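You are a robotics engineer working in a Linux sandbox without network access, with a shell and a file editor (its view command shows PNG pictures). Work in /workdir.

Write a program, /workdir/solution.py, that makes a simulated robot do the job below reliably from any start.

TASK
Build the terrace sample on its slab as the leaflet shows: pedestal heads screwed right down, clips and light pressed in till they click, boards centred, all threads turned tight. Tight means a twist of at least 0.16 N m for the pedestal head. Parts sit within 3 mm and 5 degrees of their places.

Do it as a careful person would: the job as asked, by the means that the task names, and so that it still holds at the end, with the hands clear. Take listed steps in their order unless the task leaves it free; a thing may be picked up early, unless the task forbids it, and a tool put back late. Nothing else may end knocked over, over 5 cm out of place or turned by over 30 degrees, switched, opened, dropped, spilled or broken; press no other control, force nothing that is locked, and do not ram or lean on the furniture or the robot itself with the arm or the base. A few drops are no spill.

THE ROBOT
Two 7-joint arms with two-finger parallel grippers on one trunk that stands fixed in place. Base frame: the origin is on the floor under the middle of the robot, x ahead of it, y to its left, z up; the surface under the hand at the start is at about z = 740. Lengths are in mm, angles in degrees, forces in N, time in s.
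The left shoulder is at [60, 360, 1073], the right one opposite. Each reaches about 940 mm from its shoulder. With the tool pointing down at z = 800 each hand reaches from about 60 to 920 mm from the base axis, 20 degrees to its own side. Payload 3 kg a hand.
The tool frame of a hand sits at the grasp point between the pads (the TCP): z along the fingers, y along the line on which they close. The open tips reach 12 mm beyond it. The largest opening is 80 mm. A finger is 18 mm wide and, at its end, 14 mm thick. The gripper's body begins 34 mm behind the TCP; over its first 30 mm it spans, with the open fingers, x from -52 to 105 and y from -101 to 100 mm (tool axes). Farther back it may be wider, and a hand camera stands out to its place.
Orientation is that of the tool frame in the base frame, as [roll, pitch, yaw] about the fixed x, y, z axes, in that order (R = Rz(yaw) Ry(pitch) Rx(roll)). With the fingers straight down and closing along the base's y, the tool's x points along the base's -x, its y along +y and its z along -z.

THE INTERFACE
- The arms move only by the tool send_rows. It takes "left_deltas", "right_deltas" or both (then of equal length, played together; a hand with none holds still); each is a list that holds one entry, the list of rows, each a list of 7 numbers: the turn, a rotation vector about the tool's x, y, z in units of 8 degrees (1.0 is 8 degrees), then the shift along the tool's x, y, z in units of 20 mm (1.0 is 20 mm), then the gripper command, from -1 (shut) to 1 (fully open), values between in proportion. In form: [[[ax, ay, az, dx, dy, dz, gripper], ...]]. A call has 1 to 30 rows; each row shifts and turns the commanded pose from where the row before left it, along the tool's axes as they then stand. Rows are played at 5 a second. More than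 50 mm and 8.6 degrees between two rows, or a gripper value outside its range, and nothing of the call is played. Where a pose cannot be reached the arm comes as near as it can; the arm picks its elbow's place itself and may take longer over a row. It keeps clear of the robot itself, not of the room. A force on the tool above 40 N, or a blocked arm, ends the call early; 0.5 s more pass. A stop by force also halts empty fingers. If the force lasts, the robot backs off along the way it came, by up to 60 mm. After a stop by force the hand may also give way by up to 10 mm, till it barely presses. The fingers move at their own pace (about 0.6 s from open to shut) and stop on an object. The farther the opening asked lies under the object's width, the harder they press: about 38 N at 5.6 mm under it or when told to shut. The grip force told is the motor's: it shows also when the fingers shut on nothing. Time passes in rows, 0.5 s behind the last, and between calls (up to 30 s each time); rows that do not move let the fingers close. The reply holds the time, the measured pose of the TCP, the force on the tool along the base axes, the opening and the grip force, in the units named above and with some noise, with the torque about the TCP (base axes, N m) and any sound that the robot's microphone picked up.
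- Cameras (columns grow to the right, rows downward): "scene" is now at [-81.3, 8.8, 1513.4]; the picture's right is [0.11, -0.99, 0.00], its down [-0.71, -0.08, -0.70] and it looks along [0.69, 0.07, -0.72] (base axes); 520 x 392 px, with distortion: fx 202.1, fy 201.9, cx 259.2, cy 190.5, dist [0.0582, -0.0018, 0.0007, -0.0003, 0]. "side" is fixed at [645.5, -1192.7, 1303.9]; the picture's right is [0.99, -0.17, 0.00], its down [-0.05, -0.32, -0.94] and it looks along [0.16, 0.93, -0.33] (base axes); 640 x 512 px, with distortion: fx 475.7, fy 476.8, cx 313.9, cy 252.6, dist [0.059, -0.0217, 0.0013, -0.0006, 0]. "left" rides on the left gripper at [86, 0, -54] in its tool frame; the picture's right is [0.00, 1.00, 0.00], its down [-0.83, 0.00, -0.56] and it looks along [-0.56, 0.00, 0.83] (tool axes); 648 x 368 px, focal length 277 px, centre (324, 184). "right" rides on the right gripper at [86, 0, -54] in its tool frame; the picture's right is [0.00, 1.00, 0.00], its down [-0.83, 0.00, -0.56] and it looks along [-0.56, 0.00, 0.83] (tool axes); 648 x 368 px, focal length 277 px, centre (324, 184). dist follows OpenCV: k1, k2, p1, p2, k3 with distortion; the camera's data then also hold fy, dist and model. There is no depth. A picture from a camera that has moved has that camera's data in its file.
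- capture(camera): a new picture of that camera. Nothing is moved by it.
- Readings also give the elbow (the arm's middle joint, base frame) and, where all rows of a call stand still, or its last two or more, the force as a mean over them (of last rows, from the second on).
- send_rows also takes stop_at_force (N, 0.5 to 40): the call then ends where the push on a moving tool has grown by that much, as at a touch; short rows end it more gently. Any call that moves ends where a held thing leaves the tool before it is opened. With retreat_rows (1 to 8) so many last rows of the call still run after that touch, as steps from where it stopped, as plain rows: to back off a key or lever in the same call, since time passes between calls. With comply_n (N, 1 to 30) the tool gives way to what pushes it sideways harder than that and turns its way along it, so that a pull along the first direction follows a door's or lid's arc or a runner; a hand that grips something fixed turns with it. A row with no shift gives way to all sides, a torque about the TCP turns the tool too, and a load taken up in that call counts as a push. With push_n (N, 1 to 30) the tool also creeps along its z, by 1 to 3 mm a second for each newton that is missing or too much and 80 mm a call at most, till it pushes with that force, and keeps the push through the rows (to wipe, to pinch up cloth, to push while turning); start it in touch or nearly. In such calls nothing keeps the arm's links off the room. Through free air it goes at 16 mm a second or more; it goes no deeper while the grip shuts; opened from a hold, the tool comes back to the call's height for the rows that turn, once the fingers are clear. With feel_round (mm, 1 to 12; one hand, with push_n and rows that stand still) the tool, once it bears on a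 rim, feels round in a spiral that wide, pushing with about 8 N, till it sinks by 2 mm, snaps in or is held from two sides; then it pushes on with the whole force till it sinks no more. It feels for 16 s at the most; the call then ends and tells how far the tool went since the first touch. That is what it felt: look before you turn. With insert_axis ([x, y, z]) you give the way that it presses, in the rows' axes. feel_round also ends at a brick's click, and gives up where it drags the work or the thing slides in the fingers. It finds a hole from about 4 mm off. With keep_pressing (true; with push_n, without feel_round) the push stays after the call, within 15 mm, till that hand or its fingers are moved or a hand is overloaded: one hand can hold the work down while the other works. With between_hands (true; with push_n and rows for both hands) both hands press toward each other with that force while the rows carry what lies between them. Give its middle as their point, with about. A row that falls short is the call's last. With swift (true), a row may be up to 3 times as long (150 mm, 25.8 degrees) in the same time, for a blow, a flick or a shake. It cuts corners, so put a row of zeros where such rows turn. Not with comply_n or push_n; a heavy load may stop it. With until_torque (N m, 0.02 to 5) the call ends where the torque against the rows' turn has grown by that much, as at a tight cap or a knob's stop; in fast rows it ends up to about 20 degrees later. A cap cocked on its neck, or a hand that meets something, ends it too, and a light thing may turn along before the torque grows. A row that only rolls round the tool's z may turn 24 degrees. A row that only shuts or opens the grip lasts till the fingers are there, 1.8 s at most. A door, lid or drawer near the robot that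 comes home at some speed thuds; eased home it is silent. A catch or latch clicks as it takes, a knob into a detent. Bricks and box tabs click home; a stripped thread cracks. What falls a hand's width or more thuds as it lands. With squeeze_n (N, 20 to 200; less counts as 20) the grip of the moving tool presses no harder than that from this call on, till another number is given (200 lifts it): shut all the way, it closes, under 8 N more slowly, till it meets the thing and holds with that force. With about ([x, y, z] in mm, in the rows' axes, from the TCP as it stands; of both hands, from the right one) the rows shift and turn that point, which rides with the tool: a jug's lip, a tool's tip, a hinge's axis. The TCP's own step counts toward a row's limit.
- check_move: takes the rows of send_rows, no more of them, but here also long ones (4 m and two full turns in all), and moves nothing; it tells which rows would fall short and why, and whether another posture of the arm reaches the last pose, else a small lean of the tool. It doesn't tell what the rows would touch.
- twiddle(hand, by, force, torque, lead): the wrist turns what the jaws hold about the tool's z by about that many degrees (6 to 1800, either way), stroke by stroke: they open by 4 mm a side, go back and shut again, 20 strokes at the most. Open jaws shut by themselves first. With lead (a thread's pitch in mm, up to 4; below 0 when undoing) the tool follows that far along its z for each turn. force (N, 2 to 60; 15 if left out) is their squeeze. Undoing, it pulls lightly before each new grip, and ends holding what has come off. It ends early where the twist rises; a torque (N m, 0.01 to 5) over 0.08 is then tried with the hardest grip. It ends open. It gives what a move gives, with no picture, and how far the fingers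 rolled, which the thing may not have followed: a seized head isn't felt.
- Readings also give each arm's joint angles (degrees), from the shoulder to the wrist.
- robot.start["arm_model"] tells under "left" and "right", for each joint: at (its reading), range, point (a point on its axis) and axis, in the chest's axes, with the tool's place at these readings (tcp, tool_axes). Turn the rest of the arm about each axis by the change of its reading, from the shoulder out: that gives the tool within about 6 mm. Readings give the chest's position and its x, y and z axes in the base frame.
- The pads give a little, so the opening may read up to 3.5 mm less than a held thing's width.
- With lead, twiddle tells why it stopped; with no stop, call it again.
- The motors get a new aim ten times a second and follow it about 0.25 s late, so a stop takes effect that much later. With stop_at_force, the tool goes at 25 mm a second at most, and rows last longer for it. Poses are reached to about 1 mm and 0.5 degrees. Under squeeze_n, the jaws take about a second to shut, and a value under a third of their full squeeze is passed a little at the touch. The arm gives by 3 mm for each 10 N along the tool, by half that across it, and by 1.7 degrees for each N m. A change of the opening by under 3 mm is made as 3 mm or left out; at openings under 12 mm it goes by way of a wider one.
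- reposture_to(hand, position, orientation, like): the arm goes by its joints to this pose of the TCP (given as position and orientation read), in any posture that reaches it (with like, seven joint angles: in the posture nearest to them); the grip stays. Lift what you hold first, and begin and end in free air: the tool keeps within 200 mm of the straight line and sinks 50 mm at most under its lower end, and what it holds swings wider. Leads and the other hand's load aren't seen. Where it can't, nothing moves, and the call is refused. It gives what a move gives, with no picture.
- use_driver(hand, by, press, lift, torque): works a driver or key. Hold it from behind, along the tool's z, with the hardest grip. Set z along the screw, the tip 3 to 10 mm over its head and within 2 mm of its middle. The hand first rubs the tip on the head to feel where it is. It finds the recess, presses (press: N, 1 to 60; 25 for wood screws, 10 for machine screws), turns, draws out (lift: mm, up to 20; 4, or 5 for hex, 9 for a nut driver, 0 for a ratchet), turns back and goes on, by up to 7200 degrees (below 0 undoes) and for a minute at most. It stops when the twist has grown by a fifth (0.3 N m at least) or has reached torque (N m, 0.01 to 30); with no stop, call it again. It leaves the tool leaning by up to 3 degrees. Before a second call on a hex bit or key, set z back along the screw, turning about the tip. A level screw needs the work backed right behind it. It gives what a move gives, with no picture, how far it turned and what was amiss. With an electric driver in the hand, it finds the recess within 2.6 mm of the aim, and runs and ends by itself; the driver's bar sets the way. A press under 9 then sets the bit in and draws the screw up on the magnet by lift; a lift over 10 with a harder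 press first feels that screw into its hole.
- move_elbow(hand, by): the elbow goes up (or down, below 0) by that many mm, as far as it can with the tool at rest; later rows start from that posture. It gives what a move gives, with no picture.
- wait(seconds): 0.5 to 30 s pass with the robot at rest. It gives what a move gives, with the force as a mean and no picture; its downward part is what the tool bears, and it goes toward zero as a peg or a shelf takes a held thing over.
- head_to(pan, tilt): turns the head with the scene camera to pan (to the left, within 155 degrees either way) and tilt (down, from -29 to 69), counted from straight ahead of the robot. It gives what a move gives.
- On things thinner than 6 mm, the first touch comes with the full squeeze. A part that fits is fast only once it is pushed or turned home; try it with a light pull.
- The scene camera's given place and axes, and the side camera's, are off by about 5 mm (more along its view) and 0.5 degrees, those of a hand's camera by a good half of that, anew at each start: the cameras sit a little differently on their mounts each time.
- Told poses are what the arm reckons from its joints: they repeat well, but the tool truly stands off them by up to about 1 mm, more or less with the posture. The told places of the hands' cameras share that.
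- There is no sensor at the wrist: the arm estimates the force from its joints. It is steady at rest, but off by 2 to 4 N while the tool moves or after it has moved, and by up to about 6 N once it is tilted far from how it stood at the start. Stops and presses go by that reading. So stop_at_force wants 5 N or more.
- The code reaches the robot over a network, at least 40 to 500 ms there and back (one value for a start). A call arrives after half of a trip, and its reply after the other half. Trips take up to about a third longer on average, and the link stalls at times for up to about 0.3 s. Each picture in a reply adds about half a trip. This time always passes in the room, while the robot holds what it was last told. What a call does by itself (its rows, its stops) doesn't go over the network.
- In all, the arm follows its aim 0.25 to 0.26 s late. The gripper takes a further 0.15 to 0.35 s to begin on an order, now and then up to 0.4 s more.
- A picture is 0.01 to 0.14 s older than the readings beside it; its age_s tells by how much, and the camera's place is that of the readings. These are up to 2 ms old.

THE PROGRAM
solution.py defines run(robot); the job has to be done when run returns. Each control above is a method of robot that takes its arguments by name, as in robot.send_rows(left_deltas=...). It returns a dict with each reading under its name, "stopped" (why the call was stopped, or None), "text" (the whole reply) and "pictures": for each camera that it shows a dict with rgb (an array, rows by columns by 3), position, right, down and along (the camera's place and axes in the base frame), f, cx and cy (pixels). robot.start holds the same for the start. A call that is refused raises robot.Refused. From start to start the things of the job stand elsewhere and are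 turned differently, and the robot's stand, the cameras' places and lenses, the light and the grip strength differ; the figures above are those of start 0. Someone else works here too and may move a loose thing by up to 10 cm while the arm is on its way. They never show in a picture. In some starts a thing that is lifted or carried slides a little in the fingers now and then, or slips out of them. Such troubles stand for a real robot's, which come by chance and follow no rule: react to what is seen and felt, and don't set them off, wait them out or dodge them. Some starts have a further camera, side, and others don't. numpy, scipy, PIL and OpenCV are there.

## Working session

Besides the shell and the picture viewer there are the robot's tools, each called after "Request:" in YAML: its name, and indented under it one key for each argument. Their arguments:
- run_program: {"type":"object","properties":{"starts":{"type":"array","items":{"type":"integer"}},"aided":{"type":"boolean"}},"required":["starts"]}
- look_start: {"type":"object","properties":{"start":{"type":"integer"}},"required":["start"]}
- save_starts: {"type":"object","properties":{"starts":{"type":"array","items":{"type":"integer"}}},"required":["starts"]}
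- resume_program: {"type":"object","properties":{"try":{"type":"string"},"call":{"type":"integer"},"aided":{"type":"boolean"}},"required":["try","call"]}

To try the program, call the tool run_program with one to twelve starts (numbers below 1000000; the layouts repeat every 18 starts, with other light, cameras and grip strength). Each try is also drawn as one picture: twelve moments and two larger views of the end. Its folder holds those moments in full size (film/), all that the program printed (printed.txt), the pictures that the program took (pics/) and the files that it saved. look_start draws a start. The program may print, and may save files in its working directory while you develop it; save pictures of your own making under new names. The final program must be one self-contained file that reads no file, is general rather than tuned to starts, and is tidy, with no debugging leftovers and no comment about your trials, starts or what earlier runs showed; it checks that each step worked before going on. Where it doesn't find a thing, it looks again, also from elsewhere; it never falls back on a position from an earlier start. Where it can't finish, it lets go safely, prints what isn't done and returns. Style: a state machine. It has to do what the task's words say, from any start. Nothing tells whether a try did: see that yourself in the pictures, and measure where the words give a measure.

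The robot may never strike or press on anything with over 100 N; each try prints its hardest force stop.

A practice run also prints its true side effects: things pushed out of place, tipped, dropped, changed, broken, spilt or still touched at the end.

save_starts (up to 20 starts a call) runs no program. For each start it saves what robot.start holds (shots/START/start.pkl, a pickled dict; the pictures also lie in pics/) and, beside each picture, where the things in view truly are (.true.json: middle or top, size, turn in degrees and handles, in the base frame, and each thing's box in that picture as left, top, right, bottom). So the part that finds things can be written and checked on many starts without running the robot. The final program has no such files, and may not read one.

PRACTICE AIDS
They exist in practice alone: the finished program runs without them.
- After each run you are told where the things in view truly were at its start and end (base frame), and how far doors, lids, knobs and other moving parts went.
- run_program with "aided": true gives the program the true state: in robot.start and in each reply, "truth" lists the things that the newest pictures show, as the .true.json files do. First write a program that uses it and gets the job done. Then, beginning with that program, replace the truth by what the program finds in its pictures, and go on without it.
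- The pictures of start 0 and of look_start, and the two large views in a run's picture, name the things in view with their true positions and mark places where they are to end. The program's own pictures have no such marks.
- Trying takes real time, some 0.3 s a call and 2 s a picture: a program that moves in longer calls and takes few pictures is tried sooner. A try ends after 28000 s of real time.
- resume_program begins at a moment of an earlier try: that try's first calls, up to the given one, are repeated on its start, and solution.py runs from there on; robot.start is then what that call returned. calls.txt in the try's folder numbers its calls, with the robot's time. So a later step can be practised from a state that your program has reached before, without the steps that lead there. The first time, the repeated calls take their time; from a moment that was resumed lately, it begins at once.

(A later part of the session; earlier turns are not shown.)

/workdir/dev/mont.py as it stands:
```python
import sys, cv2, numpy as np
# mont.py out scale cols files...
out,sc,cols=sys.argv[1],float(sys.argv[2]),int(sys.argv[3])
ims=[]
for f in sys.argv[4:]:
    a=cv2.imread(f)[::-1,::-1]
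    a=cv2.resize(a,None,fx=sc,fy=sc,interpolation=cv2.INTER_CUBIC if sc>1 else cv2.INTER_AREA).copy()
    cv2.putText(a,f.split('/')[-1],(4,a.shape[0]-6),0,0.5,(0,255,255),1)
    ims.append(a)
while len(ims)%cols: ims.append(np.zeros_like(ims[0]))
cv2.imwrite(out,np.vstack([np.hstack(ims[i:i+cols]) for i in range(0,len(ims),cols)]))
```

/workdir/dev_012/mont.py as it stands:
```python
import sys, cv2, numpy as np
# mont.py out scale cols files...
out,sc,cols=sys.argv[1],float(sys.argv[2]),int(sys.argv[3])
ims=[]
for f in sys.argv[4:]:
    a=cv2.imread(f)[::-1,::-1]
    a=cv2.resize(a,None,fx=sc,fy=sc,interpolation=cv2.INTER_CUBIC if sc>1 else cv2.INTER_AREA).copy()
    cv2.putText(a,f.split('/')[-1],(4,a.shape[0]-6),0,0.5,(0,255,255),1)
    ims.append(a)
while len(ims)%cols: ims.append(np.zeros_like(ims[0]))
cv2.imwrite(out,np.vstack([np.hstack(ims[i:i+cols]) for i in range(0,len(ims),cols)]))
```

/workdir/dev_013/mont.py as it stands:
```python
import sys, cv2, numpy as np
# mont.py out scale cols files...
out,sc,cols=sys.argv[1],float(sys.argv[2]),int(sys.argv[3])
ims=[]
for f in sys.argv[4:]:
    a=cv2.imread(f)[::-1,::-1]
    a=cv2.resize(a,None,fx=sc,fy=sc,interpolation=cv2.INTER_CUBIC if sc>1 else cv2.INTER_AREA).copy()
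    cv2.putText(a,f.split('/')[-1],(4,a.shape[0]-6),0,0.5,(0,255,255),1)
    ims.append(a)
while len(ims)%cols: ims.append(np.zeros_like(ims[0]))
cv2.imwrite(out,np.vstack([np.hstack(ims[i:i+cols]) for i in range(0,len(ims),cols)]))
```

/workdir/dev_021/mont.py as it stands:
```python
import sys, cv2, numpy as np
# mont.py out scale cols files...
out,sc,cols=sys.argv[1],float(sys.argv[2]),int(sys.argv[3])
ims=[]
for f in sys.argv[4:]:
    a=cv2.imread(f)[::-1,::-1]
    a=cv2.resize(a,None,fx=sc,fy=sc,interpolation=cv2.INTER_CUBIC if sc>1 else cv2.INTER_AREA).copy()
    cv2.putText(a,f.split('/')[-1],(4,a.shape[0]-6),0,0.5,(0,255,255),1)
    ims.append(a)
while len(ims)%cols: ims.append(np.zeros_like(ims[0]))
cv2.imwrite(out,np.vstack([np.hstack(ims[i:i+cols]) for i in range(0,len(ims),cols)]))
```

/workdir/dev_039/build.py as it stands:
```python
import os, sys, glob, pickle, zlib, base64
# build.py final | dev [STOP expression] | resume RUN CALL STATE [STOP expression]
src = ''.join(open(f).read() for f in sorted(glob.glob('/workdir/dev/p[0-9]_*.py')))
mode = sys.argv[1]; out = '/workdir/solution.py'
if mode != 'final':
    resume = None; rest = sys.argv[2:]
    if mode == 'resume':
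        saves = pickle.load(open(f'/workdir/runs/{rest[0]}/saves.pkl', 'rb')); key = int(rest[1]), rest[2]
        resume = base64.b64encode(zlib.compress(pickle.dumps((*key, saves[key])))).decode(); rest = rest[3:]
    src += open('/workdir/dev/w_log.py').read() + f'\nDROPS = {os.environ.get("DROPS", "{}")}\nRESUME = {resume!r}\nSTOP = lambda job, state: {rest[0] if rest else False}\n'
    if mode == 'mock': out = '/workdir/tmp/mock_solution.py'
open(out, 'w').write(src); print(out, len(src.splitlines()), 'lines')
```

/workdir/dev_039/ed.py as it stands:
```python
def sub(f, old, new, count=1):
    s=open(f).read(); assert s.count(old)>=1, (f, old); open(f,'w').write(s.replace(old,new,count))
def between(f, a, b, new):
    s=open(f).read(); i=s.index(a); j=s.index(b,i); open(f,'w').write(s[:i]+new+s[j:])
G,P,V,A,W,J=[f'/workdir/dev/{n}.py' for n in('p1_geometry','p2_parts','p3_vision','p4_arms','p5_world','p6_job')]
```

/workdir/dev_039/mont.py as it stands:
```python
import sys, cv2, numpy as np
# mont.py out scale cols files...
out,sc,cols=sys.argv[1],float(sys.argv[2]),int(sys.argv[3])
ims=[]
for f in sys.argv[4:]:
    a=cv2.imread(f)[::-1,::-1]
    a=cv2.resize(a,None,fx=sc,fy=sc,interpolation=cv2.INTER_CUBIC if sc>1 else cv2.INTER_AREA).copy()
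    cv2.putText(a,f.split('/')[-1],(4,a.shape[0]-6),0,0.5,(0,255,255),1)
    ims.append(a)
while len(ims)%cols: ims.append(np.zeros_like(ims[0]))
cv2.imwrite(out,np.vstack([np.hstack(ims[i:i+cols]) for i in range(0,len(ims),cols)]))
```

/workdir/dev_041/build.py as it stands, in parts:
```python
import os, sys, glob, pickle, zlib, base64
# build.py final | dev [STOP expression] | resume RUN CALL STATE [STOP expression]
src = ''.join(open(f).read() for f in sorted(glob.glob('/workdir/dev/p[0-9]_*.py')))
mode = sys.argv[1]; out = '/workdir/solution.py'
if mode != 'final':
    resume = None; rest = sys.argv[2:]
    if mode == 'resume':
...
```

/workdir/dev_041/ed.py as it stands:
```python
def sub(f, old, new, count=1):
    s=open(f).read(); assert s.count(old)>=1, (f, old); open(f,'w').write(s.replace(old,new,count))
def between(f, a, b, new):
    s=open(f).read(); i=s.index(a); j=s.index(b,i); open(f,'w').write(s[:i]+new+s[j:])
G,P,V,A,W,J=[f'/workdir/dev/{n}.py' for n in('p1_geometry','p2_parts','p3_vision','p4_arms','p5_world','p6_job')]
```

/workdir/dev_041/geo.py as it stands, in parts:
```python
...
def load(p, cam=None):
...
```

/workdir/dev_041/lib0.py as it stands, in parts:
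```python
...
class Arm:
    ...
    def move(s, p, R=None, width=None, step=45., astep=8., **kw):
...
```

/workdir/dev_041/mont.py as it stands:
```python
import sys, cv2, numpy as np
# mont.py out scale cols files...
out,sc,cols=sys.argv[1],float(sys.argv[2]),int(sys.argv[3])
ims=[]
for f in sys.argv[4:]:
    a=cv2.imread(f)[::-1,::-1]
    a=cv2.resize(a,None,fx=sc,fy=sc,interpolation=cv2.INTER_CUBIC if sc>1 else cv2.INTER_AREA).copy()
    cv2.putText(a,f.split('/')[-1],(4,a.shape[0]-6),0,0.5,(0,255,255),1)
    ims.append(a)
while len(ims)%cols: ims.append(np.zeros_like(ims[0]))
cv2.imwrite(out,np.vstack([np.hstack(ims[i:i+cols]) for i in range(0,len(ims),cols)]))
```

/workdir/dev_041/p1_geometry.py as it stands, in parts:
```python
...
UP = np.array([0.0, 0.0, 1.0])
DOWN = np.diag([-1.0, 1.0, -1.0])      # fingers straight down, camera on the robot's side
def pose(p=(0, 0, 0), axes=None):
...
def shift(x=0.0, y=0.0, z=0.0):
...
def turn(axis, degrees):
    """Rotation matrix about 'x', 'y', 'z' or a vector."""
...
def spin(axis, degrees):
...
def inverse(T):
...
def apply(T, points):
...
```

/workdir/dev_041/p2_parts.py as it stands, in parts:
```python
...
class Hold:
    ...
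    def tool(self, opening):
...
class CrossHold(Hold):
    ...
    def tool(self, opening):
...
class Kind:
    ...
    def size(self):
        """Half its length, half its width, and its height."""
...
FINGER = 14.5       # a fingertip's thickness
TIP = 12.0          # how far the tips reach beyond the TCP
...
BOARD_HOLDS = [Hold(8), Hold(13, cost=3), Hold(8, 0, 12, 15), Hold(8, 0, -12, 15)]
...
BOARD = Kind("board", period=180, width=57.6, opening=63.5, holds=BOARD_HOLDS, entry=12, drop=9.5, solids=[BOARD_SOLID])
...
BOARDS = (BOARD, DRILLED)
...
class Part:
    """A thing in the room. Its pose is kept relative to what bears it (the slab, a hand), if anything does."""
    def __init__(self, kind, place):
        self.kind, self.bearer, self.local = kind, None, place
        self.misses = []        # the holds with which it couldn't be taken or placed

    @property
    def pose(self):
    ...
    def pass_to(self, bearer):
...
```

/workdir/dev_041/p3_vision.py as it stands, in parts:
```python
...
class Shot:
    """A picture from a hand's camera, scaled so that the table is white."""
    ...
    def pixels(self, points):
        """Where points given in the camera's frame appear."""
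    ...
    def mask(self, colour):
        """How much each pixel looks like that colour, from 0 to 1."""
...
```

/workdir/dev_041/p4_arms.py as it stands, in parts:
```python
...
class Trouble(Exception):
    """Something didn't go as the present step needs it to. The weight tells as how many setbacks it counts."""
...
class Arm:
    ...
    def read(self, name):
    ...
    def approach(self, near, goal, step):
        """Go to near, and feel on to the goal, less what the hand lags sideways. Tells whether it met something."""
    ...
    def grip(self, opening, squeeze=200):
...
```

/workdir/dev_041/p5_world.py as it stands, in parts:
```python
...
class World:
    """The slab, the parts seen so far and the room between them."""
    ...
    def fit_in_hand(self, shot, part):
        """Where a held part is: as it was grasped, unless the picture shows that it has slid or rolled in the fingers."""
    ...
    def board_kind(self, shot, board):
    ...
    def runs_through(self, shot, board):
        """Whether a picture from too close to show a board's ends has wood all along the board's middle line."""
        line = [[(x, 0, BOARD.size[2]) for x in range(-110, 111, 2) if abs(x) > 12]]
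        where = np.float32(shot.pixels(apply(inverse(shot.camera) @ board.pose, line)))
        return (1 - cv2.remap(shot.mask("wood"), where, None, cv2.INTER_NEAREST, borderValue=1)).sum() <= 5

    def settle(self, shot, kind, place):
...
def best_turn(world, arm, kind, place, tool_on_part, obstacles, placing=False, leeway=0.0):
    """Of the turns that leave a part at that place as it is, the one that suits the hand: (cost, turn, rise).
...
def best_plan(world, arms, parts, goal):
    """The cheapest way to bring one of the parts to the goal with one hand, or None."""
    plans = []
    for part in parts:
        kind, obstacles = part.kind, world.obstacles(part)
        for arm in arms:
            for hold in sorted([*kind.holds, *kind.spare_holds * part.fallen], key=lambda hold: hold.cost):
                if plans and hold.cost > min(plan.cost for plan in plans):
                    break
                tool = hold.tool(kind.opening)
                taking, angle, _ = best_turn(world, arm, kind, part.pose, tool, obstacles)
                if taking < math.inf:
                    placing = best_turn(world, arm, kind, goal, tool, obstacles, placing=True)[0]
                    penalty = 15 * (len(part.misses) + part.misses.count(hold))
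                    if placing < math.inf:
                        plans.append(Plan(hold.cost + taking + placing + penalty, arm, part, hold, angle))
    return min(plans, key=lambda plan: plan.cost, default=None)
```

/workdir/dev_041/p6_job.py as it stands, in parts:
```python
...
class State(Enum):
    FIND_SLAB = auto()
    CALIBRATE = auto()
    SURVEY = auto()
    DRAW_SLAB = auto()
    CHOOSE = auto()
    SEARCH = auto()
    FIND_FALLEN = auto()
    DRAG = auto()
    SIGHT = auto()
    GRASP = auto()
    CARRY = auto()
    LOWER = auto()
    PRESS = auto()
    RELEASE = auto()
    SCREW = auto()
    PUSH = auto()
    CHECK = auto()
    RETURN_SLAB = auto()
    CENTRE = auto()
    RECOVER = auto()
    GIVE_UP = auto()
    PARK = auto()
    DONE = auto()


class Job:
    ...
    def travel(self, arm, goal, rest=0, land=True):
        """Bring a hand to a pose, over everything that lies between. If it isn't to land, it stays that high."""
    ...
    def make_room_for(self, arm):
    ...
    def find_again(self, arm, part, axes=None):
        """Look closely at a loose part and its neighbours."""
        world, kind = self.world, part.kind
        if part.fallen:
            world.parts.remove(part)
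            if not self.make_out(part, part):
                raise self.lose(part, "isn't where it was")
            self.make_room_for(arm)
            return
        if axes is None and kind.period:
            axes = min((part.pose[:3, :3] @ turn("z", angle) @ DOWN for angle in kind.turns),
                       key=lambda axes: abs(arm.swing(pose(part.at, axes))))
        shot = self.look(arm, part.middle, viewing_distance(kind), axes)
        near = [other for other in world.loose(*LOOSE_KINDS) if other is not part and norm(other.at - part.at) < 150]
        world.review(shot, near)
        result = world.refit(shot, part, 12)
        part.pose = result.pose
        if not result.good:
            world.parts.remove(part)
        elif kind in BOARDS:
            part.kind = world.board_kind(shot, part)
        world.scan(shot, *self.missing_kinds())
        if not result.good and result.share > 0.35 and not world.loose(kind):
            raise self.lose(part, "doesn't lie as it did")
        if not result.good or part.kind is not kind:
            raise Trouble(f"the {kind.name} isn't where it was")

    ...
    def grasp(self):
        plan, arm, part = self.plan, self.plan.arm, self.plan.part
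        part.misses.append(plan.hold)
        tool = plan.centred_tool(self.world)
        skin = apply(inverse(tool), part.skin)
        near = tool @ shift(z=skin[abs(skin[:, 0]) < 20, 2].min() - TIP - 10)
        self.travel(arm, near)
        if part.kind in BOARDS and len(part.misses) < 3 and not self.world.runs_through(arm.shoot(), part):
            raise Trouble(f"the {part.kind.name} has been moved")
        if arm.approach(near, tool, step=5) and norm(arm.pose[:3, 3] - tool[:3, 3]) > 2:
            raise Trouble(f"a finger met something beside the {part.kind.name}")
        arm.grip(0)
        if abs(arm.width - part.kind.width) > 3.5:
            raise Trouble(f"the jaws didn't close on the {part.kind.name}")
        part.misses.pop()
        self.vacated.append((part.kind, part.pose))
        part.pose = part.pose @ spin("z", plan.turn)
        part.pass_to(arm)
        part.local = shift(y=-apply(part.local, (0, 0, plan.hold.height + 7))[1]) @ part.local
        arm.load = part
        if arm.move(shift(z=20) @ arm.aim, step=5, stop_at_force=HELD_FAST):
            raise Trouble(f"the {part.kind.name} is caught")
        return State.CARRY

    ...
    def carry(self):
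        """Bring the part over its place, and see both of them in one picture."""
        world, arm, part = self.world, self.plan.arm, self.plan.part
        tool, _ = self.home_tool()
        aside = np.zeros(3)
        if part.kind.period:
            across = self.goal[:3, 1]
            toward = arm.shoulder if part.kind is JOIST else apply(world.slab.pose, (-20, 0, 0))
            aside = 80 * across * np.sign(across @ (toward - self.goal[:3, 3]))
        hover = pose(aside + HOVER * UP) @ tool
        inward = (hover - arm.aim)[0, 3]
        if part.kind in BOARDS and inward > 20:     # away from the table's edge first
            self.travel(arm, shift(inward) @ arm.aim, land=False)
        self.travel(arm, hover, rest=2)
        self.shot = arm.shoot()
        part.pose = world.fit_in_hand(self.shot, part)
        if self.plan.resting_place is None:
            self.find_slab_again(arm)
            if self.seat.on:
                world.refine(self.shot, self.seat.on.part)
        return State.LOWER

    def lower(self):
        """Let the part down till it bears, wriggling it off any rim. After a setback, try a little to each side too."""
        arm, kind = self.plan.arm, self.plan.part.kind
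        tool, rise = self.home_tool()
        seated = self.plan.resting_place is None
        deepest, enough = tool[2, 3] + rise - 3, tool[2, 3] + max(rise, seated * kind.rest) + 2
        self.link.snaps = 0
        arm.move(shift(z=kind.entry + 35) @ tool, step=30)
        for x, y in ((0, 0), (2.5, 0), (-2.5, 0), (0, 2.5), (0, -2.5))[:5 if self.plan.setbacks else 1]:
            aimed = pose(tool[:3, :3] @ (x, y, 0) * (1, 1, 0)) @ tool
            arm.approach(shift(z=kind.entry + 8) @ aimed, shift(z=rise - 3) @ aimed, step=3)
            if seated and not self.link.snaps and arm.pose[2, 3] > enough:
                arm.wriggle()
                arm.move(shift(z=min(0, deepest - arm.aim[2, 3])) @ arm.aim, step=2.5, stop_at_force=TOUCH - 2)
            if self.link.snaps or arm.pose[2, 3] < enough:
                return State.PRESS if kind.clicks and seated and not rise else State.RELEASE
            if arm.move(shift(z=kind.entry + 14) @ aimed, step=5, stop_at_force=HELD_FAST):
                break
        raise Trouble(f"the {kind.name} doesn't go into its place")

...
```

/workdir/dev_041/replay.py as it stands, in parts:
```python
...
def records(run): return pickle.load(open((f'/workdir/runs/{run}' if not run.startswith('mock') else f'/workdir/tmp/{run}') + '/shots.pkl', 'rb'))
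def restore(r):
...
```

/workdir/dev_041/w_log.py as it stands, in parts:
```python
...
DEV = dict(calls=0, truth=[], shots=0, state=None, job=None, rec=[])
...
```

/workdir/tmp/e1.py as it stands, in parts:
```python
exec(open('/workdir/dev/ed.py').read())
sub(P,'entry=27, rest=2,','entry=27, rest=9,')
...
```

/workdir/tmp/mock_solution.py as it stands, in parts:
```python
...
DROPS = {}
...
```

```bash
cd /workdir && grep wait runs/041_start250/calls.txt | tr '\n' ';'; grep capture runs/041_start250/calls.txt | awk '{print NR":"$1}' | head -40 | tr '\n' ' '; ls runs/041_start250/pics/*.png | xargs -n1 basename | sed -n 5,42p | tr '\n' ' '
```

```text
34 74.7 s wait;41 86.3 s wait;96 194.1 s wait;145 286.2 s wait;152 298.2 s wait;159 310.1 s wait;1:3 2:5 3:7 4:10 5:12 6:14 7:16 8:19 9:31 10:33 11:37 12:44 13:51 14:89 15:92 16:99 17:106 18:139 19:141 20:148 21:155 22:162 23:169 24:202 25:204 26:211 27:244 28:246 29:253 30:262 31:269 32:277 33:280 34:287 35:295 36:297 37:305 38:314 39:316 40:324 004_left.png 006_left.png 009_left.png 013_right.png 015_right.png 018_right.png 020_right.png 024_left.png 040_right.png 043_right.png 048_right.png 057_right.png 066_right.png 113_left.png 116_right.png 124_right.png 132_right.png 170_right.png 172_right.png 180_right.png 188_right.png 195_right.png 203_right.png 240_right.png 242_right.png 249_right.png 285_right.png 287_right.png 295_right.png 304_left.png 312_left.png 320_left.png 323_right.png 331_right.png 339_right.png 341_right.png 350_right.png 359_right.png 
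```

```bash
cd /workdir/runs/041_start250/pics && python3 /workdir/dev/mont.py /workdir/tmp/v.png 0.8 3 043_right.png 048_right.png 116_right.png 172_right.png 180_right.png 195_right.png; cd /workdir; python3 - <<'E'
import json
for n in ('048','057','116','124','172','180','188','195'):
    j=json.load(open(f'runs/041_start250/pics/{n}_right.json')); print(n,{k:j[k] for k in j if k in('position','along','age_s')})
E
grep -E "CALIB|head" runs/040_start232/log.txt | head -14 | cut -c1-210
```

```text
048 {'position': [690.7, -309.0, 848.4], 'along': [0.6016, 0.6041, -0.5227], 'age_s': 0.034}
057 {'position': [707.4, -252.3, 848.6], 'along': [0.4229, 0.7332, -0.5325], 'age_s': 0.028}
116 {'position': [631.4, -222.0, 895.8], 'along': [0.4874, 0.2724, -0.8296], 'age_s': 0.033}
124 {'position': [706.6, -259.6, 894.4], 'along': [0.4873, 0.2806, -0.8269], 'age_s': 0.018}
172 {'position': [609.0, -235.2, 872.7], 'along': [0.6256, 0.3597, -0.6923], 'age_s': 0.043}
180 {'position': [655.8, -208.8, 909.4], 'along': [0.3273, 0.1907, -0.9255], 'age_s': 0.027}
188 {'position': [630.8, -222.6, 895.5], 'along': [0.4836, 0.277, -0.8303], 'age_s': 0.033}
195 {'position': [591.6, -246.8, 847.9], 'along': [0.736, 0.4269, -0.5254], 'age_s': 0.042}
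[0] t0 FIND_SLAB>CALIBRATE cpu1.9
[0] t25 CALIBRATE>SURVEY cpu0.4 | slab [739.1  55.1 739.4] (no truth) left [ 1.1 -1.2 -3.5] [2. 1. 0.] right [-0.9 -0.7  2. ] [-2. -2.  1.]
[14] t38 SURVEY>DRAW_SLAB cpu6.2 | slab [739.1  55.1 739.4] (no truth) slab[739  55 739] head[ 702 -213  739] head[ 781 -215  739] head[ 771 -136  739] pad[ 762 -288  739] pad[ 702 -294  739] pad[ 694 -389  739
[31] t69 CHOOSE>SIGHT cpu0.6 seat0 right head [ 781.5 -215.2  739.4] Hold(height=12, roll=0, pitch=-24, cost=24, depth=5.0) turn 30 cost 29 
[31] t72 SIGHT>GRASP cpu1.4 head [ 781.4 -214.6  739.2] (no truth)
[38] t85 CARRY>LOWER cpu0.1 head [766.4 138.4 847.8] (no truth) inhand [ 8.   0.2 26. ] [-0.1 24.3  0.2] | slab [681.3  55.6 738.7] (no truth)
[76] t161 CHECK>CHOOSE cpu0.1 head [765.8 137.  776.7] (no truth) | slab [680.3  54.3 739. ] (no truth)
[78] t161 CHOOSE>SIGHT cpu0.1 seat1 right head [ 701.5 -212.8  739.4] Hold(height=12, roll=0, pitch=0, cost=0, depth=5.0) turn 30 cost 2 
SIGHT: the head isn't where it was
[78] t168 SIGHT>RECOVER cpu1.2 head [ 701.5 -212.8  739.4] (no truth)
[83] t172 CHOOSE>SIGHT cpu0.1 seat1 right head [ 771.7 -136.3  739.2] Hold(height=12, roll=0, pitch=0, cost=0, depth=5.0) turn 30 cost 2 
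[83] t174 SIGHT>GRASP cpu1.3 head [ 771.4 -136.5  739.1] (no truth)
[90] t186 CARRY>LOWER cpu0.1 head [770.5 -22.7 846.9] (no truth) inhand [-0.3  0.3 24.8] [-0.  -0.3  0.2] | slab [680.8  55.  739.9] (no truth)
[123] t253 CHECK>CHOOSE cpu0.1 head [771.  -22.7 776.1] (no truth) | slab [680.8  54.8 738.4] (no truth)
```

View /workdir/tmp/v.png

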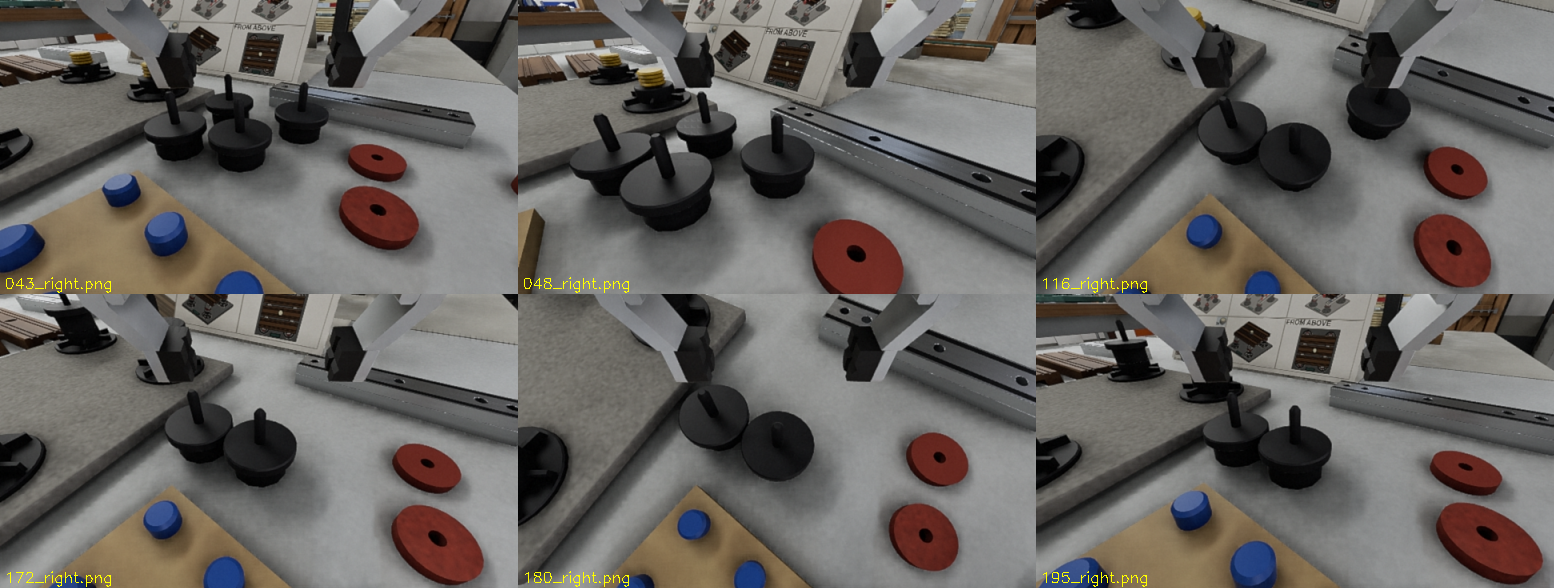

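```bash
cd /workdir && sed -n '1,/^def evidence/p' dev/p3_vision.py; cat dev/replay.py dev/jobload.py
```

```text
# ---------------------------------------------------------------- seeing

CAMERA = np.array([86.0, 0.0, -54.0])       # a hand camera's place and line of sight in the tool frame
SIGHT = np.array([-0.5613, 0.0, 0.8277])

# For each colour: the mix of red, green and blue that drops across its outline, and the least drop that counts.
CONTRAST = {"dark": ((-1 / 3, -1 / 3, -1 / 3), 0.10), "strip": ((-1 / 3, -1 / 3, -1 / 3), 0.08),
            "hole": ((1 / 3, 1 / 3, 1 / 3), 0.06), "lens": ((1 / 3, 1 / 3, 1 / 3), 0.08),
            "red": ((0.93, -1.07, -0.07), 0.08), "blue": ((-0.57, -0.57, 0.93), 0.10), "yellow": ((0, 1, -1), 0.15),
            "green": ((-1, 1, 0), 0.07), "wood": ((0.9, -0.1, -1.1), 0.05), "tan": ((1, 0, -1), 0.08),
            "steel": ((-1, 0, 1), 0.06)}
# Red less green and green less blue, over the brightness.
HUES = {"grey": (0, 0), "red": (0.85, 0.1), "blue": (-0.33, -0.7), "yellow": (0.18, 0.68), "green": (-0.35, 0.03),
        "wood": (0.27, 0.19), "tan": (0.15, 0.26)}
UNDECIDED = 0.4     # what a hidden pixel counts for


class Shot:
    """A picture from a hand's camera, scaled so that the table is white."""

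    def __init__(self, picture, mount=np.eye(4)):
        rgb = picture["rgb"].astype(np.float32)
        light = rgb.mean(2)
        grey = np.ptp(rgb, axis=2) < 0.28 * light
        grey &= light >= np.median(light[grey])
        self.rgb = rgb / np.median(rgb[grey], axis=0)
        axes = np.column_stack([picture["right"], picture["down"], picture["along"]])
        self.told = pose(picture["position"], Rotation.from_matrix(axes).as_matrix())
        self.camera = self.told @ mount
        self.focus, self.centre = picture["f"], np.array([picture["cx"], picture["cy"]]) - 0.5
        self.fingers = []       # the hand's own fingers, which hide things
        self.contrasts = {}

    def pixels(self, points):
        """Where points given in the camera's frame appear."""
        return self.centre + self.focus * points[..., :2] / np.maximum(points[..., 2:], 1.0)

    def contrast(self, colour):
        if colour not in self.contrasts:
            self.contrasts[colour] = self.rgb @ np.float32(CONTRAST[colour][0])
        return self.contrasts[colour]

    def mask(self, colour):
        """How much each pixel looks like that colour, from 0 to 1."""
        rgb = cv2.GaussianBlur(self.rgb, (0, 0), 0.7)
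        light = rgb.mean(2)
        hue = -np.diff(rgb, axis=2) / (light[..., None] + 0.1)
        nearest = np.argmin([((hue - centre) ** 2).sum(2) for centre in HUES.values()], axis=0)
        named = {name: nearest == index for index, name in enumerate(HUES)}
        if colour == "strip":
            around = cv2.morphologyEx(light, cv2.MORPH_CLOSE, np.ones((11, 11)))
            return np.float32(np.clip((0.86 - light / (around + 0.05)) / 0.25, 0, 1) * named["grey"])
        if colour == "lens":
            around = cv2.morphologyEx(light, cv2.MORPH_OPEN, np.ones((41, 41)))
            return np.float32((light > 1.2 * around) & (light > 0.75) & named["grey"])
        if colour == "dark":
            return np.float32(np.clip((0.68 - light) / 0.2, 0, 1) * named["grey"])
        return np.float32(named[colour])


def spot(shot, kind, level):
    """Likely poses of parts of a kind that lie flat at that height, the likeliest first."""
    grain, corner, size = 2.0, np.array([380.0, -660.0]), (350, 660)
    marks = [solid for solid in kind.solids if solid.mark]
    ground = np.stack(np.meshgrid(*(corner[k] + grain * np.arange(size[k]) for k in (0, 1)), indexing="ij"), -1)
    half = int(max(np.linalg.norm(solid.points[:, :2], axis=1).max() for solid in marks) / grain) + 6

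    def draw(canvas, points, value):
        cv2.fillConvexPoly(canvas, cv2.convexHull(np.int32(16 * points[:, ::-1])), value, shift=4)

    plans = {}
    for solid in marks:
        if solid.colour not in plans:
            heights = np.full((*size, 1), level + solid.top)
            where = np.float32(shot.pixels(apply(inverse(shot.camera), np.dstack([ground, heights]))))
            plans[solid.colour] = cv2.remap(shot.mask(solid.colour), where[..., 0], where[..., 1], cv2.INTER_LINEAR)
    yaws = np.arange(-kind.period / 2, kind.period / 2, 3.0) if kind.period else [0.0]
    best, best_yaw = np.zeros(size, np.float32), np.zeros(size)
    for yaw in yaws:
        score = 0
        for colour, plan in plans.items():
            inside = np.zeros((2 * half + 1, 2 * half + 1), np.float32)
            for solid in marks:
                if solid.colour == colour:
                    draw(inside, (solid.points @ turn("z", yaw).T)[:, :2] / grain + half, 1)
            around = cv2.dilate(inside, np.ones((9, 9))) - inside
            score += cv2.filter2D(plan, -1, inside / inside.sum() - 0.6 * around / around.sum()) / len(plans)
        best_yaw[score > best] = yaw
        best = np.maximum(best, score)
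    found = []
    while best.max() > 0.35 and len(found) < 14:
        index = np.unravel_index(best.argmax(), size)
        found.append(flat(*ground[index], level, best_yaw[index]))
        draw(best, (apply(found[-1], 1.3 * np.vstack([m.points for m in marks]))[:, :2] - corner) / grain, 0)
    return found


def outline(shot, points):
    """Evenly spaced points on the outline of a convex piece (camera frame), with their pixels and outward normals."""
    pixels = shot.pixels(points)
    hull = cv2.convexHull(np.float32(pixels), returnPoints=False)[:, 0]
    hull = np.append(hull, hull[0])
    sides = np.diff(pixels[hull], axis=0)
    lengths = np.linalg.norm(sides, axis=1) + 1e-9
    ends = np.append(0, np.cumsum(lengths))
    steps = np.linspace(0, ends[-1], int(np.clip(ends[-1] / 3.5, 12, 1200)), endpoint=False)
    side = np.searchsorted(ends, steps, "right") - 1
    share = ((steps - ends[side]) / lengths[side])[:, None]
    first, second = points[hull[side]], points[hull[side + 1]]
    share = share * first[:, 2:] / (share * first[:, 2:] + (1 - share) * second[:, 2:])
    samples = first + share * (second - first)
    return samples, shot.pixels(samples), sides[side, ::-1] * (1, -1) / lengths[side, None]


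def visible_outlines(shot, camera, sought, others):
    """The outlines of the sought parts that nothing hides, as (colour, points in the base frame, pixels, normals)."""
    pieces = []
    for index, (solids, place) in enumerate(sought + others + shot.fingers):
        eye = apply(inverse(place), camera[:3, 3])[2]
        pieces += [(place[2, 3] + abs(eye) - abs(eye - solid.top), apply(place, solid.points), solid.colour,
                    index < len(sought)) for solid in solids]
    pieces = [piece[1:] for piece in sorted(pieces, key=lambda piece: piece[0])]
    height, width = shot.rgb.shape[:2]
    front = np.full((height, width), -1, np.int16)
    drawn, to_camera = [], inverse(camera)
    for index, (points, colour, wanted) in enumerate(pieces):
        points = apply(to_camera, points)
        points = points[points[:, 2] > 20]
        if len(points) > 3:
            cv2.fillConvexPoly(front, cv2.convexHull(np.int32(16 * shot.pixels(points))), index, shift=4)
            if wanted and colour:
                drawn.append((index, colour, points))
    colours = np.array([colour or "" for _, colour, _ in pieces] + [""])
    for index, colour, points in drawn:
        samples, pixels, normals = outline(shot, points)
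        keep = ((pixels > 5) & (pixels < (width - 6, height - 6))).all(1)
        samples, pixels, normals = samples[keep], pixels[keep], normals[keep]
        inside, outside = (front[tuple(np.rint(pixels + step * normals).astype(int).T[::-1])] for step in (-1, 3))
        keep = (inside == index) & (outside < index) & (colours[outside] != colour)
        if keep.any():
            yield colour, apply(camera, samples[keep]), pixels[keep], normals[keep]


def find_edges(shot, colour, pixels, normals, reach):
    """The offsets along the normals to the strongest nearby edge of that colour, and where there is one."""
    image = shot.contrast(colour)
    steps = np.arange(-reach - 2, reach + 2.01, 0.5)
    profile = 0
    for aside in (-1, 0, 1):
        where = np.float32((pixels + aside * normals[:, ::-1] * (-1, 1))[:, None] + steps[:, None] * normals[:, None])
        profile += cv2.remap(image, where[..., 0], where[..., 1], cv2.INTER_LINEAR, borderMode=cv2.BORDER_REPLICATE) / 3
    smooth = (profile[:, :-2] + profile[:, 1:-1] + profile[:, 2:]) / 3
    drop = smooth[:, :-4] - smooth[:, 4:]
    if colour in ("hole", "lens"):
        drop = abs(drop)
    before, here, after, steps = drop[:, :-2], drop[:, 1:-1], drop[:, 2:], steps[4:-4]
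    peaks = here * (here >= before) * (here > after)
    best = np.arange(len(pixels)), np.argmax(peaks * np.exp(-0.5 * (steps / (reach + 1)) ** 2), axis=1)
    bend = np.minimum(before[best] - 2 * here[best] + after[best], -1e-6)
    return steps[best[1]] + 0.25 * (before[best] - after[best]) / bend, peaks[best] > CONTRAST[colour][1]


def match_outlines(shot, camera, sought, others, reach):
    """The visible outline points, the edge pixels found for them, their normals, and which of them have an edge."""
    rows = [np.zeros((0, 8))]
    for colour, points, pixels, normals in visible_outlines(shot, camera, sought, others):
        offsets, seen = find_edges(shot, colour, pixels, normals, max(2, round(reach)))
        rows.append(np.column_stack([points, pixels + (offsets * seen)[:, None] * normals, normals, seen]))
    points, edges, normals, seen = np.hsplit(np.vstack(rows), (3, 5, 7))
    return points, edges, normals, seen[:, 0] > 0


@dataclass
class Fit:
    kind: Kind
    pose: np.ndarray
    mount: np.ndarray           # the correction found for the camera's place
    expected: int               # how many outline points should show
    count: int = 0              # how many of them lie on an edge
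    lengthwise: float = 0.0     # the share on an edge among those that fix the part along its length

    @property
    def share(self):
        return self.count / max(self.expected, 1)

    @property
    def score(self):
        return self.share + self.lengthwise

    def support(self):
        """For choosing among poses: like the score, but it counts for less if little of the part would show."""
        return self.score * self.expected / (self.expected + 10)

    @property
    def good(self):
        return self.share > self.kind.proof and self.lengthwise > 0.35 and self.count >= 10

    @property
    def convincing(self):
        """Good enough to believe in a part that wasn't known to be there."""
        return self.good and self.score > (1.6 if self.kind is JOIST else 1.1) and (self.count > 60 or not self.kind.period)


def fit(shots, part, others, slack, reach=10, riders=(), mount_slack=(0,) * 6):
    """Move a part, with what rides on it, till its outlines lie on the pictures' edges.

    slack: how far it may be off along and about its own axes. mount_slack: the same for the camera on its hand.
    """
    start = part.pose
    members = [(member.kind.solids, inverse(start) @ member.pose) for member in (part, *riders)]
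    others = [(other.kind.solids, other.pose) for other in others if other is not part and other not in riders]
    slack = np.array([*slack, *mount_slack], float)
    free = np.eye(12)[slack > 0] * slack
    x = np.zeros(12)

    def misses(x):
        """How far each outline point lies from its edge, along the normal and along the outline."""
        gaps = np.vstack([shot.pixels(apply(inverse(shot.camera @ twist(x[6:])) @ start @ twist(x[:6]), points)) - edges
                          for shot, points, edges in matches])
        return (gaps * normals).sum(1), (gaps * normals[:, ::-1] * (-1, 1)).sum(1)

    for reach in (reach, 0.6 * reach, 0.35 * reach, 2, 2):
        place, matches, normals, seen = start @ twist(x[:6]), [], [], []
        sought = [(solids, place @ local) for solids, local in members]
        for shot in shots:
            points, edges, outward, found = match_outlines(shot, shot.camera @ twist(x[6:]), sought, others, reach)
            matches.append((shot, apply(inverse(place), points), edges))
            normals.append(outward)
            seen.append(found)
        normals, seen = np.vstack(normals), np.concatenate(seen)
        if seen.sum() < 6:
            return Fit(part.kind, start, np.eye(4), len(seen))
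        for _ in range(2):
            miss = misses(x)[0]
            slopes = np.column_stack([(misses(x + 1e-3 * step)[0] - miss) * 1e3 for step in free])
            weighted = slopes.T * seen * 150 / (seen.sum() + 50) / (1 + (miss / max(0.5, reach / 4)) ** 2)
            pull = x[slack > 0] / slack[slack > 0]
            x = x - np.linalg.solve(weighted @ slopes + np.eye(len(free)), weighted @ miss + pull) @ free
    on_edge = seen & (abs(misses(x)[0]) < 1.2)
    across, along = np.subtract(misses(x + np.eye(12)[0]), misses(x)) ** 2
    fixing = across / (across + along + 1e-9) > 0.3
    lengthwise = (on_edge & fixing).sum() / max(fixing.sum(), 4)
    return Fit(part.kind, start @ twist(x[:6]), twist(x[6:]), len(seen), int(on_edge.sum()), lengthwise)


def evidence(shot, colour, parts, table):
"""helpers to replay recorded shots: exec this file"""
import glob, pickle, sys, time
exec(''.join(open(f).read() for f in sorted(glob.glob('/workdir/dev/p[1-5]_*.py'))) + open('/workdir/dev/dbg.py').read())
np.set_printoptions(precision=1, suppress=True, linewidth=200)
KINDS = {k.name: k for k in (SLAB, BORE, *LOOSE_KINDS)}
class Hand:
    pass
def records(run): return pickle.load(open((f'/workdir/runs/{run}' if not run.startswith('mock') else f'/workdir/tmp/{run}') + '/shots.pkl', 'rb'))
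def restore(r):
    pic = dict(r['pic']); pic['rgb'] = cv2.imdecode(np.frombuffer(pic['rgb'], np.uint8), 1)
    sh = Shot(pic, r['mount']); sh.raw = pic['rgb']; sh.fingers = [([block(None, b[0], b[1], -b[2]) for b in gripper_boxes(r['width'])[:8]], r['tool'] @ pose(axes=DOWN))]
    w = World(); w.table = r['table']; arm = Arm.__new__(Arm); arm.__class__ = type('A', (Arm,), dict(pose=r['tool']))
    for name, P, b in r['parts']:
        p = Part(KINDS[name], P); w.parts.append(p)
        if name == 'slab': w.slab = p
        if b: p.pass_to(arm if b == 'arm' else w.slab)
    return sh, w, (w.parts[r['part']] if r['part'] is not None else None)
def by_call(run, call): return next(r for r in records(run) if r['call'] >= call)
"""load a saved job: job = load(RUN, CALL, STATE)"""
import glob, pickle, sys, time, io
exec(''.join(open(f).read() for f in sorted(glob.glob('/workdir/dev/p[0-9]_*.py'))) + open('/workdir/dev/w_log.py').read())
fit = _fit
def load(run, call, state):
    saves = pickle.load(open(f'/workdir/runs/{run}/saves.pkl', 'rb'))
    job = Job.__new__(Job); job.lost = None; job.link = None; load_job(job, saves[call, state])
    job.world.slab_home = job.__dict__.get('slab_home', getattr(job.world, 'slab_home', None)); return job
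def why(job, part, goal):
    w = job.world; kind = part.kind
    for arm in job.arms:
        for hold in [*kind.holds, *kind.spare_holds]:
            tool = hold.tool(kind.opening); out = []
            for place, obst in ((part.pose, w.obstacles(part)), (goal, w.obstacles(part))):
                rows = []
                floor = apply(place, kind.skin)[:, 2].min() + 0.7 if tilt(place) > 2.5 else -math.inf
                for a in kind.turns:
                    T = place @ spin('z', a) @ tool
                    if tilt(T) < 180 - STEEPEST: continue
                    ok = [lowest_point(T, kind.opening, FINGER_BOXES) >= floor, arm.spare_reach(T) > 0 and abs(arm.swing(T)) < WRIST_SWING - 12]
                    rows.append((all(ok), round(w.room(T, kind.opening, obst), 1), ok, int(180 - tilt(T))))
                out.append(max(rows, default=None))
            if out[0]: print(arm.side, round(hold.height, 1), hold.pitch, out)
```

```bash
cd /workdir && cat > tmp/groove.py <<'E'
exec(open('/workdir/dev/replay.py').read())
import json
def profile(shot, P):
    grid = [[(x, y, BOARD.size[2]) for y in range(-27, 28)] for x in range(-70, 71, 4) if abs(x) > 12]
    pts = apply(inverse(shot.camera) @ P, grid)
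    where = np.float32(shot.pixels(pts))
    v = cv2.remap(shot.rgb[..., 0].copy(), where, None, cv2.INTER_LINEAR, borderValue=np.nan)
    v = v[np.isfinite(v).all(1)]
    return np.median(v, 0), len(v)
out=[]
for run in sorted(glob.glob('runs/040_*'))+sorted(glob.glob('runs/026_*'))+['runs/020_start9']:
    for r in records(run[5:]):
        if r['state']=='CARRY' and r['seat'] in (16,17,18) and r['part'] is not None:
            sh,w,p=restore(r)
            pr,n=profile(sh,p.pose); out.append((run[5:],r['call'],n,pr)); local=p.local; seat=inverse(r['tool'])@sh.told
np.set_printoptions(precision=0)
for o in out[:3]+out[-3:]: print(o[0],o[1],o[2],' '.join(f'{100*v/np.median(o[3]):.0f}' for v in o[3]))
ups=[]
for n in ('574','584','632','712','762'):
    j=json.load(open(f'runs/041_start241/pics/{n}_left.json')); j['rgb']=cv2.imread(f'runs/041_start241/pics/{n}_left.png')[...,::-1]
    j.setdefault('f',277); j.setdefault('cx',324); j.setdefault('cy',184)
    sh=Shot(j); pr,k=profile(sh, sh.told@inverse(seat)@inverse(BOARD.holds[0].tool(60))); ups.append(pr)
    print(n,k,' '.join(f'{100*v/np.median(pr):.0f}' for v in pr))
pickle.dump((out,ups),open('tmp/prof.pkl','wb'))
y=np.arange(-27,28)
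f=lambda pr: [round(float(pr[m].min()/pr[m].max()),2) for m in ((y>=12)&(y<=23),(y<=-12)&(y>=-23))]
print(sorted([(min(f(o[3])),max(f(o[3])),o[0],o[1]) for o in out])[-8:]); print([f(u) for u in ups], len(out))
E
python3 tmp/groove.py
```

```text
Traceback (most recent call last):
  File "/workdir/tmp/groove.py", line 12, in <module>
    for r in records(run[5:]):
             ~~~~~~~^^^^^^^^^
  File "<string>", line 8, in records
FileNotFoundError: [Errno 2] No such file or directory: '/workdir/runs/026_start121/shots.pkl'
```

```bash
cd /workdir && sed -i "s/^    for r in records(run\[5:\]):/    for r in (records(run[5:]) if glob.glob(run+'\/shots.pkl') else []):/" tmp/groove.py && python3 tmp/groove.py; df -h /workdir | tail -1
```

```text
040_start212 475 23 98 99 102 100 105 107 97 45 46 48 104 111 111 110 63 47 53 65 110 112 112 108 107 108 105 96 96 96 94 94 97 94 98 99 100 101 107 90 43 47 50 107 112 115 110 60 58 49 58 112 113 117 123 128 134
040_start212 497 24 85 85 92 90 91 92 69 38 45 44 100 102 98 98 45 41 46 70 99 102 104 105 108 107 108 110 115 114 111 108 103 105 105 102 104 107 111 77 56 57 49 97 100 101 99 52 57 55 70 117 116 114 110 108 103
040_start212 515 26 95 101 103 101 100 97 95 40 45 44 85 93 93 91 52 40 50 59 99 99 103 103 107 105 105 105 103 102 103 101 99 100 100 100 102 104 109 95 62 64 65 120 123 125 126 66 65 61 71 119 120 117 113 109 109
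020_start9 604 27 104 104 105 103 104 104 103 104 103 102 101 102 103 104 102 77 74 27 16 43 49 57 63 68 71 73 74 73 70 70 68 66 63 60 55 38 61 65 104 100 101 100 100 100 100 100 101 102 101 102 102 101 99 98 93
020_start9 621 30 108 127 128 132 133 134 137 137 136 136 132 133 130 128 127 127 86 85 70 25 22 26 31 37 46 59 69 74 77 75 72 66 63 59 53 38 52 86 83 102 101 103 102 102 102 100 99 99 100 100 99 101 102 102 99
020_start9 631 30 127 131 134 135 137 139 138 135 132 131 129 128 127 127 102 82 84 31 22 20 25 33 41 52 61 68 73 75 71 68 64 60 56 51 29 65 84 84 100 101 102 101 101 100 100 100 99 100 98 100 104 104 104 101 97
574 23 97 98 100 101 101 103 106 106 106 107 108 108 107 104 81 79 61 27 38 41 43 45 46 47 51 55 56 55 50 45 39 32 28 40 84 82 108 105 104 110 120 120 120 117 119 115 111 107 107 109 115 103 97 96 99
584 23 98 98 99 100 103 105 106 106 109 109 109 110 108 103 82 81 65 28 35 38 41 45 46 46 51 56 54 55 51 46 39 32 29 40 79 83 109 106 106 112 121 122 121 120 121 116 111 106 110 111 117 108 98 94 100
632 23 93 100 107 124 126 129 131 133 133 133 134 136 134 134 125 96 88 36 40 47 54 58 59 61 65 70 70 69 64 60 48 40 37 53 97 96 122 125 139 141 141 138 139 134 128 126 121 125 113 111 94 92 96 93 98
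712 23 97 100 100 100 101 104 107 106 105 105 105 106 107 78 77 44 27 34 37 40 44 47 47 47 49 53 54 53 50 46 40 35 30 36 54 91 88 107 108 106 109 117 120 121 119 117 115 113 109 106 108 106 112 116 108
762 23 90 97 126 117 108 119 118 115 89 113 148 171 178 177 176 172 167 156 140 121 100 91 96 94 61 55 65 72 57 87 111 105 104 110 99 99 99 98 107 95 96 97 96 94 98 101 98 105 107 107 119 98 95 95 88
[(0.59, 0.95, '020_start9', 631), (0.64, 0.92, '020_start9', 547), (0.74, 0.98, '020_start9', 604), (0.79, 0.94, '020_start9', 517), (0.81, 0.96, '020_start9', 507), (0.86, 0.94, '020_start9', 574), (0.92, 0.96, '020_start9', 564), (0.93, 0.96, '020_start9', 621)]
[[0.89, 0.73], [0.87, 0.74], [0.67, 0.71], [0.88, 0.41], [0.79, 0.5]] 79
/dev/vda        252G  4.7G   77G   6% /
```

```bash
cd /workdir && python3 - <<'E'
import pickle,numpy as np
out,ups=pickle.load(open('tmp/prof.pkl','rb'))
y=np.arange(-27,28)
f=lambda pr: round(float(pr[abs(y)<=8].mean()/pr[(abs(y)>=12)&(abs(y)<=24)].mean()),2)
v=sorted((f(o[3]),o[0],o[1]) for o in out); print(v[:18]); print(v[-3:]); print([f(u) for u in ups])
E
```

```text
[(0.45, '020_start9', 621), (0.47, '020_start9', 631), (0.5, '020_start9', 517), (0.51, '020_start9', 507), (0.51, '020_start9', 564), (0.51, '020_start9', 574), (0.61, '020_start9', 547), (0.62, '020_start9', 604), (1.1, '026_start119', 600), (1.13, '026_start117', 456), (1.14, '026_start117', 488), (1.14, '026_start125', 566), (1.15, '026_start116', 457), (1.15, '026_start125', 548), (1.16, '026_start116', 489), (1.16, '026_start118', 479), (1.16, '026_start119', 533), (1.16, '026_start119', 584)]
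[(1.41, '040_start239', 508), (1.42, '040_start232', 487), (1.43, '040_start238', 535)]
[0.46, 0.45, 0.49, 0.46, 0.75]
```

```bash
cd /workdir && for f in runs/040_*/log.txt; do grep "SURVEY>" $f | head -1 | python3 -c "
import sys,re
l=sys.stdin.read(); print('$f'[14:17],l.split()[1],[len(re.findall(k+r'\[',l)) for k in ('head','pad','joist','board','clip','light','holder')])"; done
cat > tmp/e.py <<'E'
exec(open('/workdir/dev/ed.py').read())
sub(V,'''    def contrast(self, colour):
''','''    def sample(self, image, points, outside):
        """What an image of this picture's size holds at a grid of points given in the base frame."""
        where = np.float32(self.pixels(apply(inverse(self.camera), points)))
        return cv2.remap(image, where, None, cv2.INTER_NEAREST, borderValue=outside)

    def contrast(self, colour):
''')
sub(W,'''        where = np.float32(shot.pixels(apply(inverse(shot.camera) @ board.pose, line)))
        return (1 - cv2.remap(shot.mask("wood"), where, None, cv2.INTER_NEAREST, borderValue=1)).sum() <= 5
''','''        return (1 - shot.sample(shot.mask("wood"), apply(board.pose, line), outside=1)).sum() <= 5

    def shows_groove(self, shot, board):
        """Whether a held board is upside down: the groove along its underside is darker than the wood beside it."""
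        ys = np.arange(-24, 25)
        grid = [[(x, y, BOARD.size[2]) for y in ys] for x in range(-70, 71, 4) if abs(x) > 12]
        light = shot.sample(shot.rgb.mean(2), apply(board.pose, grid), outside=0)
        across = light[light.all(1)].sum(0)
        return across[abs(ys) <= 8].mean() < 0.85 * across[abs(ys) >= 12].mean()
''')
sub(W,'''                taking, angle, _ = best_turn(world, arm, kind, part.pose, tool, obstacles)
''','''                taking, angle, _ = best_turn(world, arm, kind, part.pose, tool, np.vstack([obstacles, *part.bumps]))
''')
sub(P,'''        self.misses = []        # the holds with which it couldn't be taken or placed
''','''        self.misses = []        # the holds with which it couldn't be taken or placed
        self.bumps = []         # where the fingertips met something beside it
''')
sub(J,'''            raise Trouble(f"a finger met something beside the {part.kind.name}")
''','''            if not part.kind.period and not part.fallen:
                tips = [(x, side * (arm.opening + FINGER) / 2, TIP) for x in (-12, 0, 12) for side in (-1, 1)]
                part.bumps.append(apply(arm.pose, tips))
            raise Trouble(f"a finger met something beside the {part.kind.name}")
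''')
sub(J,'''        elif kind in BOARDS:
            part.kind = world.board_kind(shot, part)''','''        elif kind is BOARD:
            part.kind = world.board_kind(shot, part)''')
sub(J,'''    CARRY = auto()
''','''    CARRY = auto()
    TURN_OVER = auto()
''')
sub(J,'''        part.pose = world.fit_in_hand(self.shot, part)
''','''        part.pose = world.fit_in_hand(self.shot, part)
        if part.kind in BOARDS and world.shows_groove(self.shot, part):
            return State.TURN_OVER
''')
sub(J,'''    def lower(self):
''','''    def turn_over(self):
        """Pass a board that is held groove up to the other hand, which takes it from the opposite side."""
        giver, board = self.plan.arm, self.plan.part
        free = taker = next(arm for arm in self.arms if arm is not giver)
        self.travel(giver, pose(self.world.slab.at + 250 * UP, turn("x", -90 * giver.sign) @ DOWN), rest=2)
        upright = board.pose @ shift(z=board.kind.size[2]) @ spin("x", 180)
        taker.opening = 80
        tools = [upright @ spin("z", angle) @ BOARD_HOLDS[0].tool(taker.opening) for angle in board.kind.turns]
        tool = max(tools, key=lambda tool: tool[:3, 0] @ giver.aim[:3, 0]) @ shift(30 + board.local[0, 3])
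        try:
            self.travel(taker, tool @ shift(z=-70))
            if taker.approach(tool @ shift(z=-35), tool, step=5):
                raise Trouble(f"a finger met the {board.kind.name}")
            taker.grip(0)
            if abs(taker.width - board.kind.width) > 3.5:
                raise Trouble(f"the jaws didn't close on the {board.kind.name}")
            board.pass_to(taker)
            board.pose, taker.load, giver.load = upright, board, None
            self.plan.arm, free = taker, giver
        finally:
            free.grip(80)
            free.move(free.aim @ shift(z=-70), step=18)
            self.make_room_for(self.plan.arm)
        return State.CARRY

    def lower(self):
''')
E
python3 tmp/e.py; cat >> dev/w_log.py <<'E'


Part.bumps = ()
_groove = World.shows_groove
def _shows(self, shot, board):
    seen = _groove(self, shot, board)
    if DROPS.get('flip', 0) > 0 and not seen and board not in DEV.setdefault('flipped', []):
        DROPS['flip'] -= 1; DEV['flipped'].append(board); print('    ! practice flip'); return True
    return seen
World.shows_groove = _shows
E
DROPS="{'flip':3}" python3 dev/build.py resume 013_start9 431 CHOOSE "job.seat and job.seat.kind is LIGHT"
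```

```text
212 t41 [3, 4, 2, 3, 5, 1, 1]
230 t40 [3, 4, 2, 3, 5, 1, 1]
231 t43 [4, 4, 2, 3, 6, 1, 1]
232 t38 [3, 4, 2, 3, 0, 0, 0]
233 t46 [4, 4, 2, 3, 6, 1, 1]
234 t39 [4, 4, 2, 3, 6, 1, 1]
235 t39 [4, 4, 2, 3, 0, 0, 0]
236 t35 [4, 4, 2, 3, 5, 1, 1]
237 t40 [4, 4, 2, 3, 6, 1, 1]
238 t38 [4, 4, 2, 3, 6, 1, 1]
239 t38 [4, 4, 2, 3, 0, 0, 0]
240 t83 [3, 4, 1, 3, 5, 1, 1]
/workdir/solution.py 2032 lines
```

Request:
resume_program:
  try: "013_start9"
  call: 431
  aided: true

```text
refused: try: one of 041_start243, 041_start247, 041_start242, 041_start246, 041_start244, 041_start248, 041_start245, 041_start252, 041_start249, 041_start250, 041_start251, 041_start241
```

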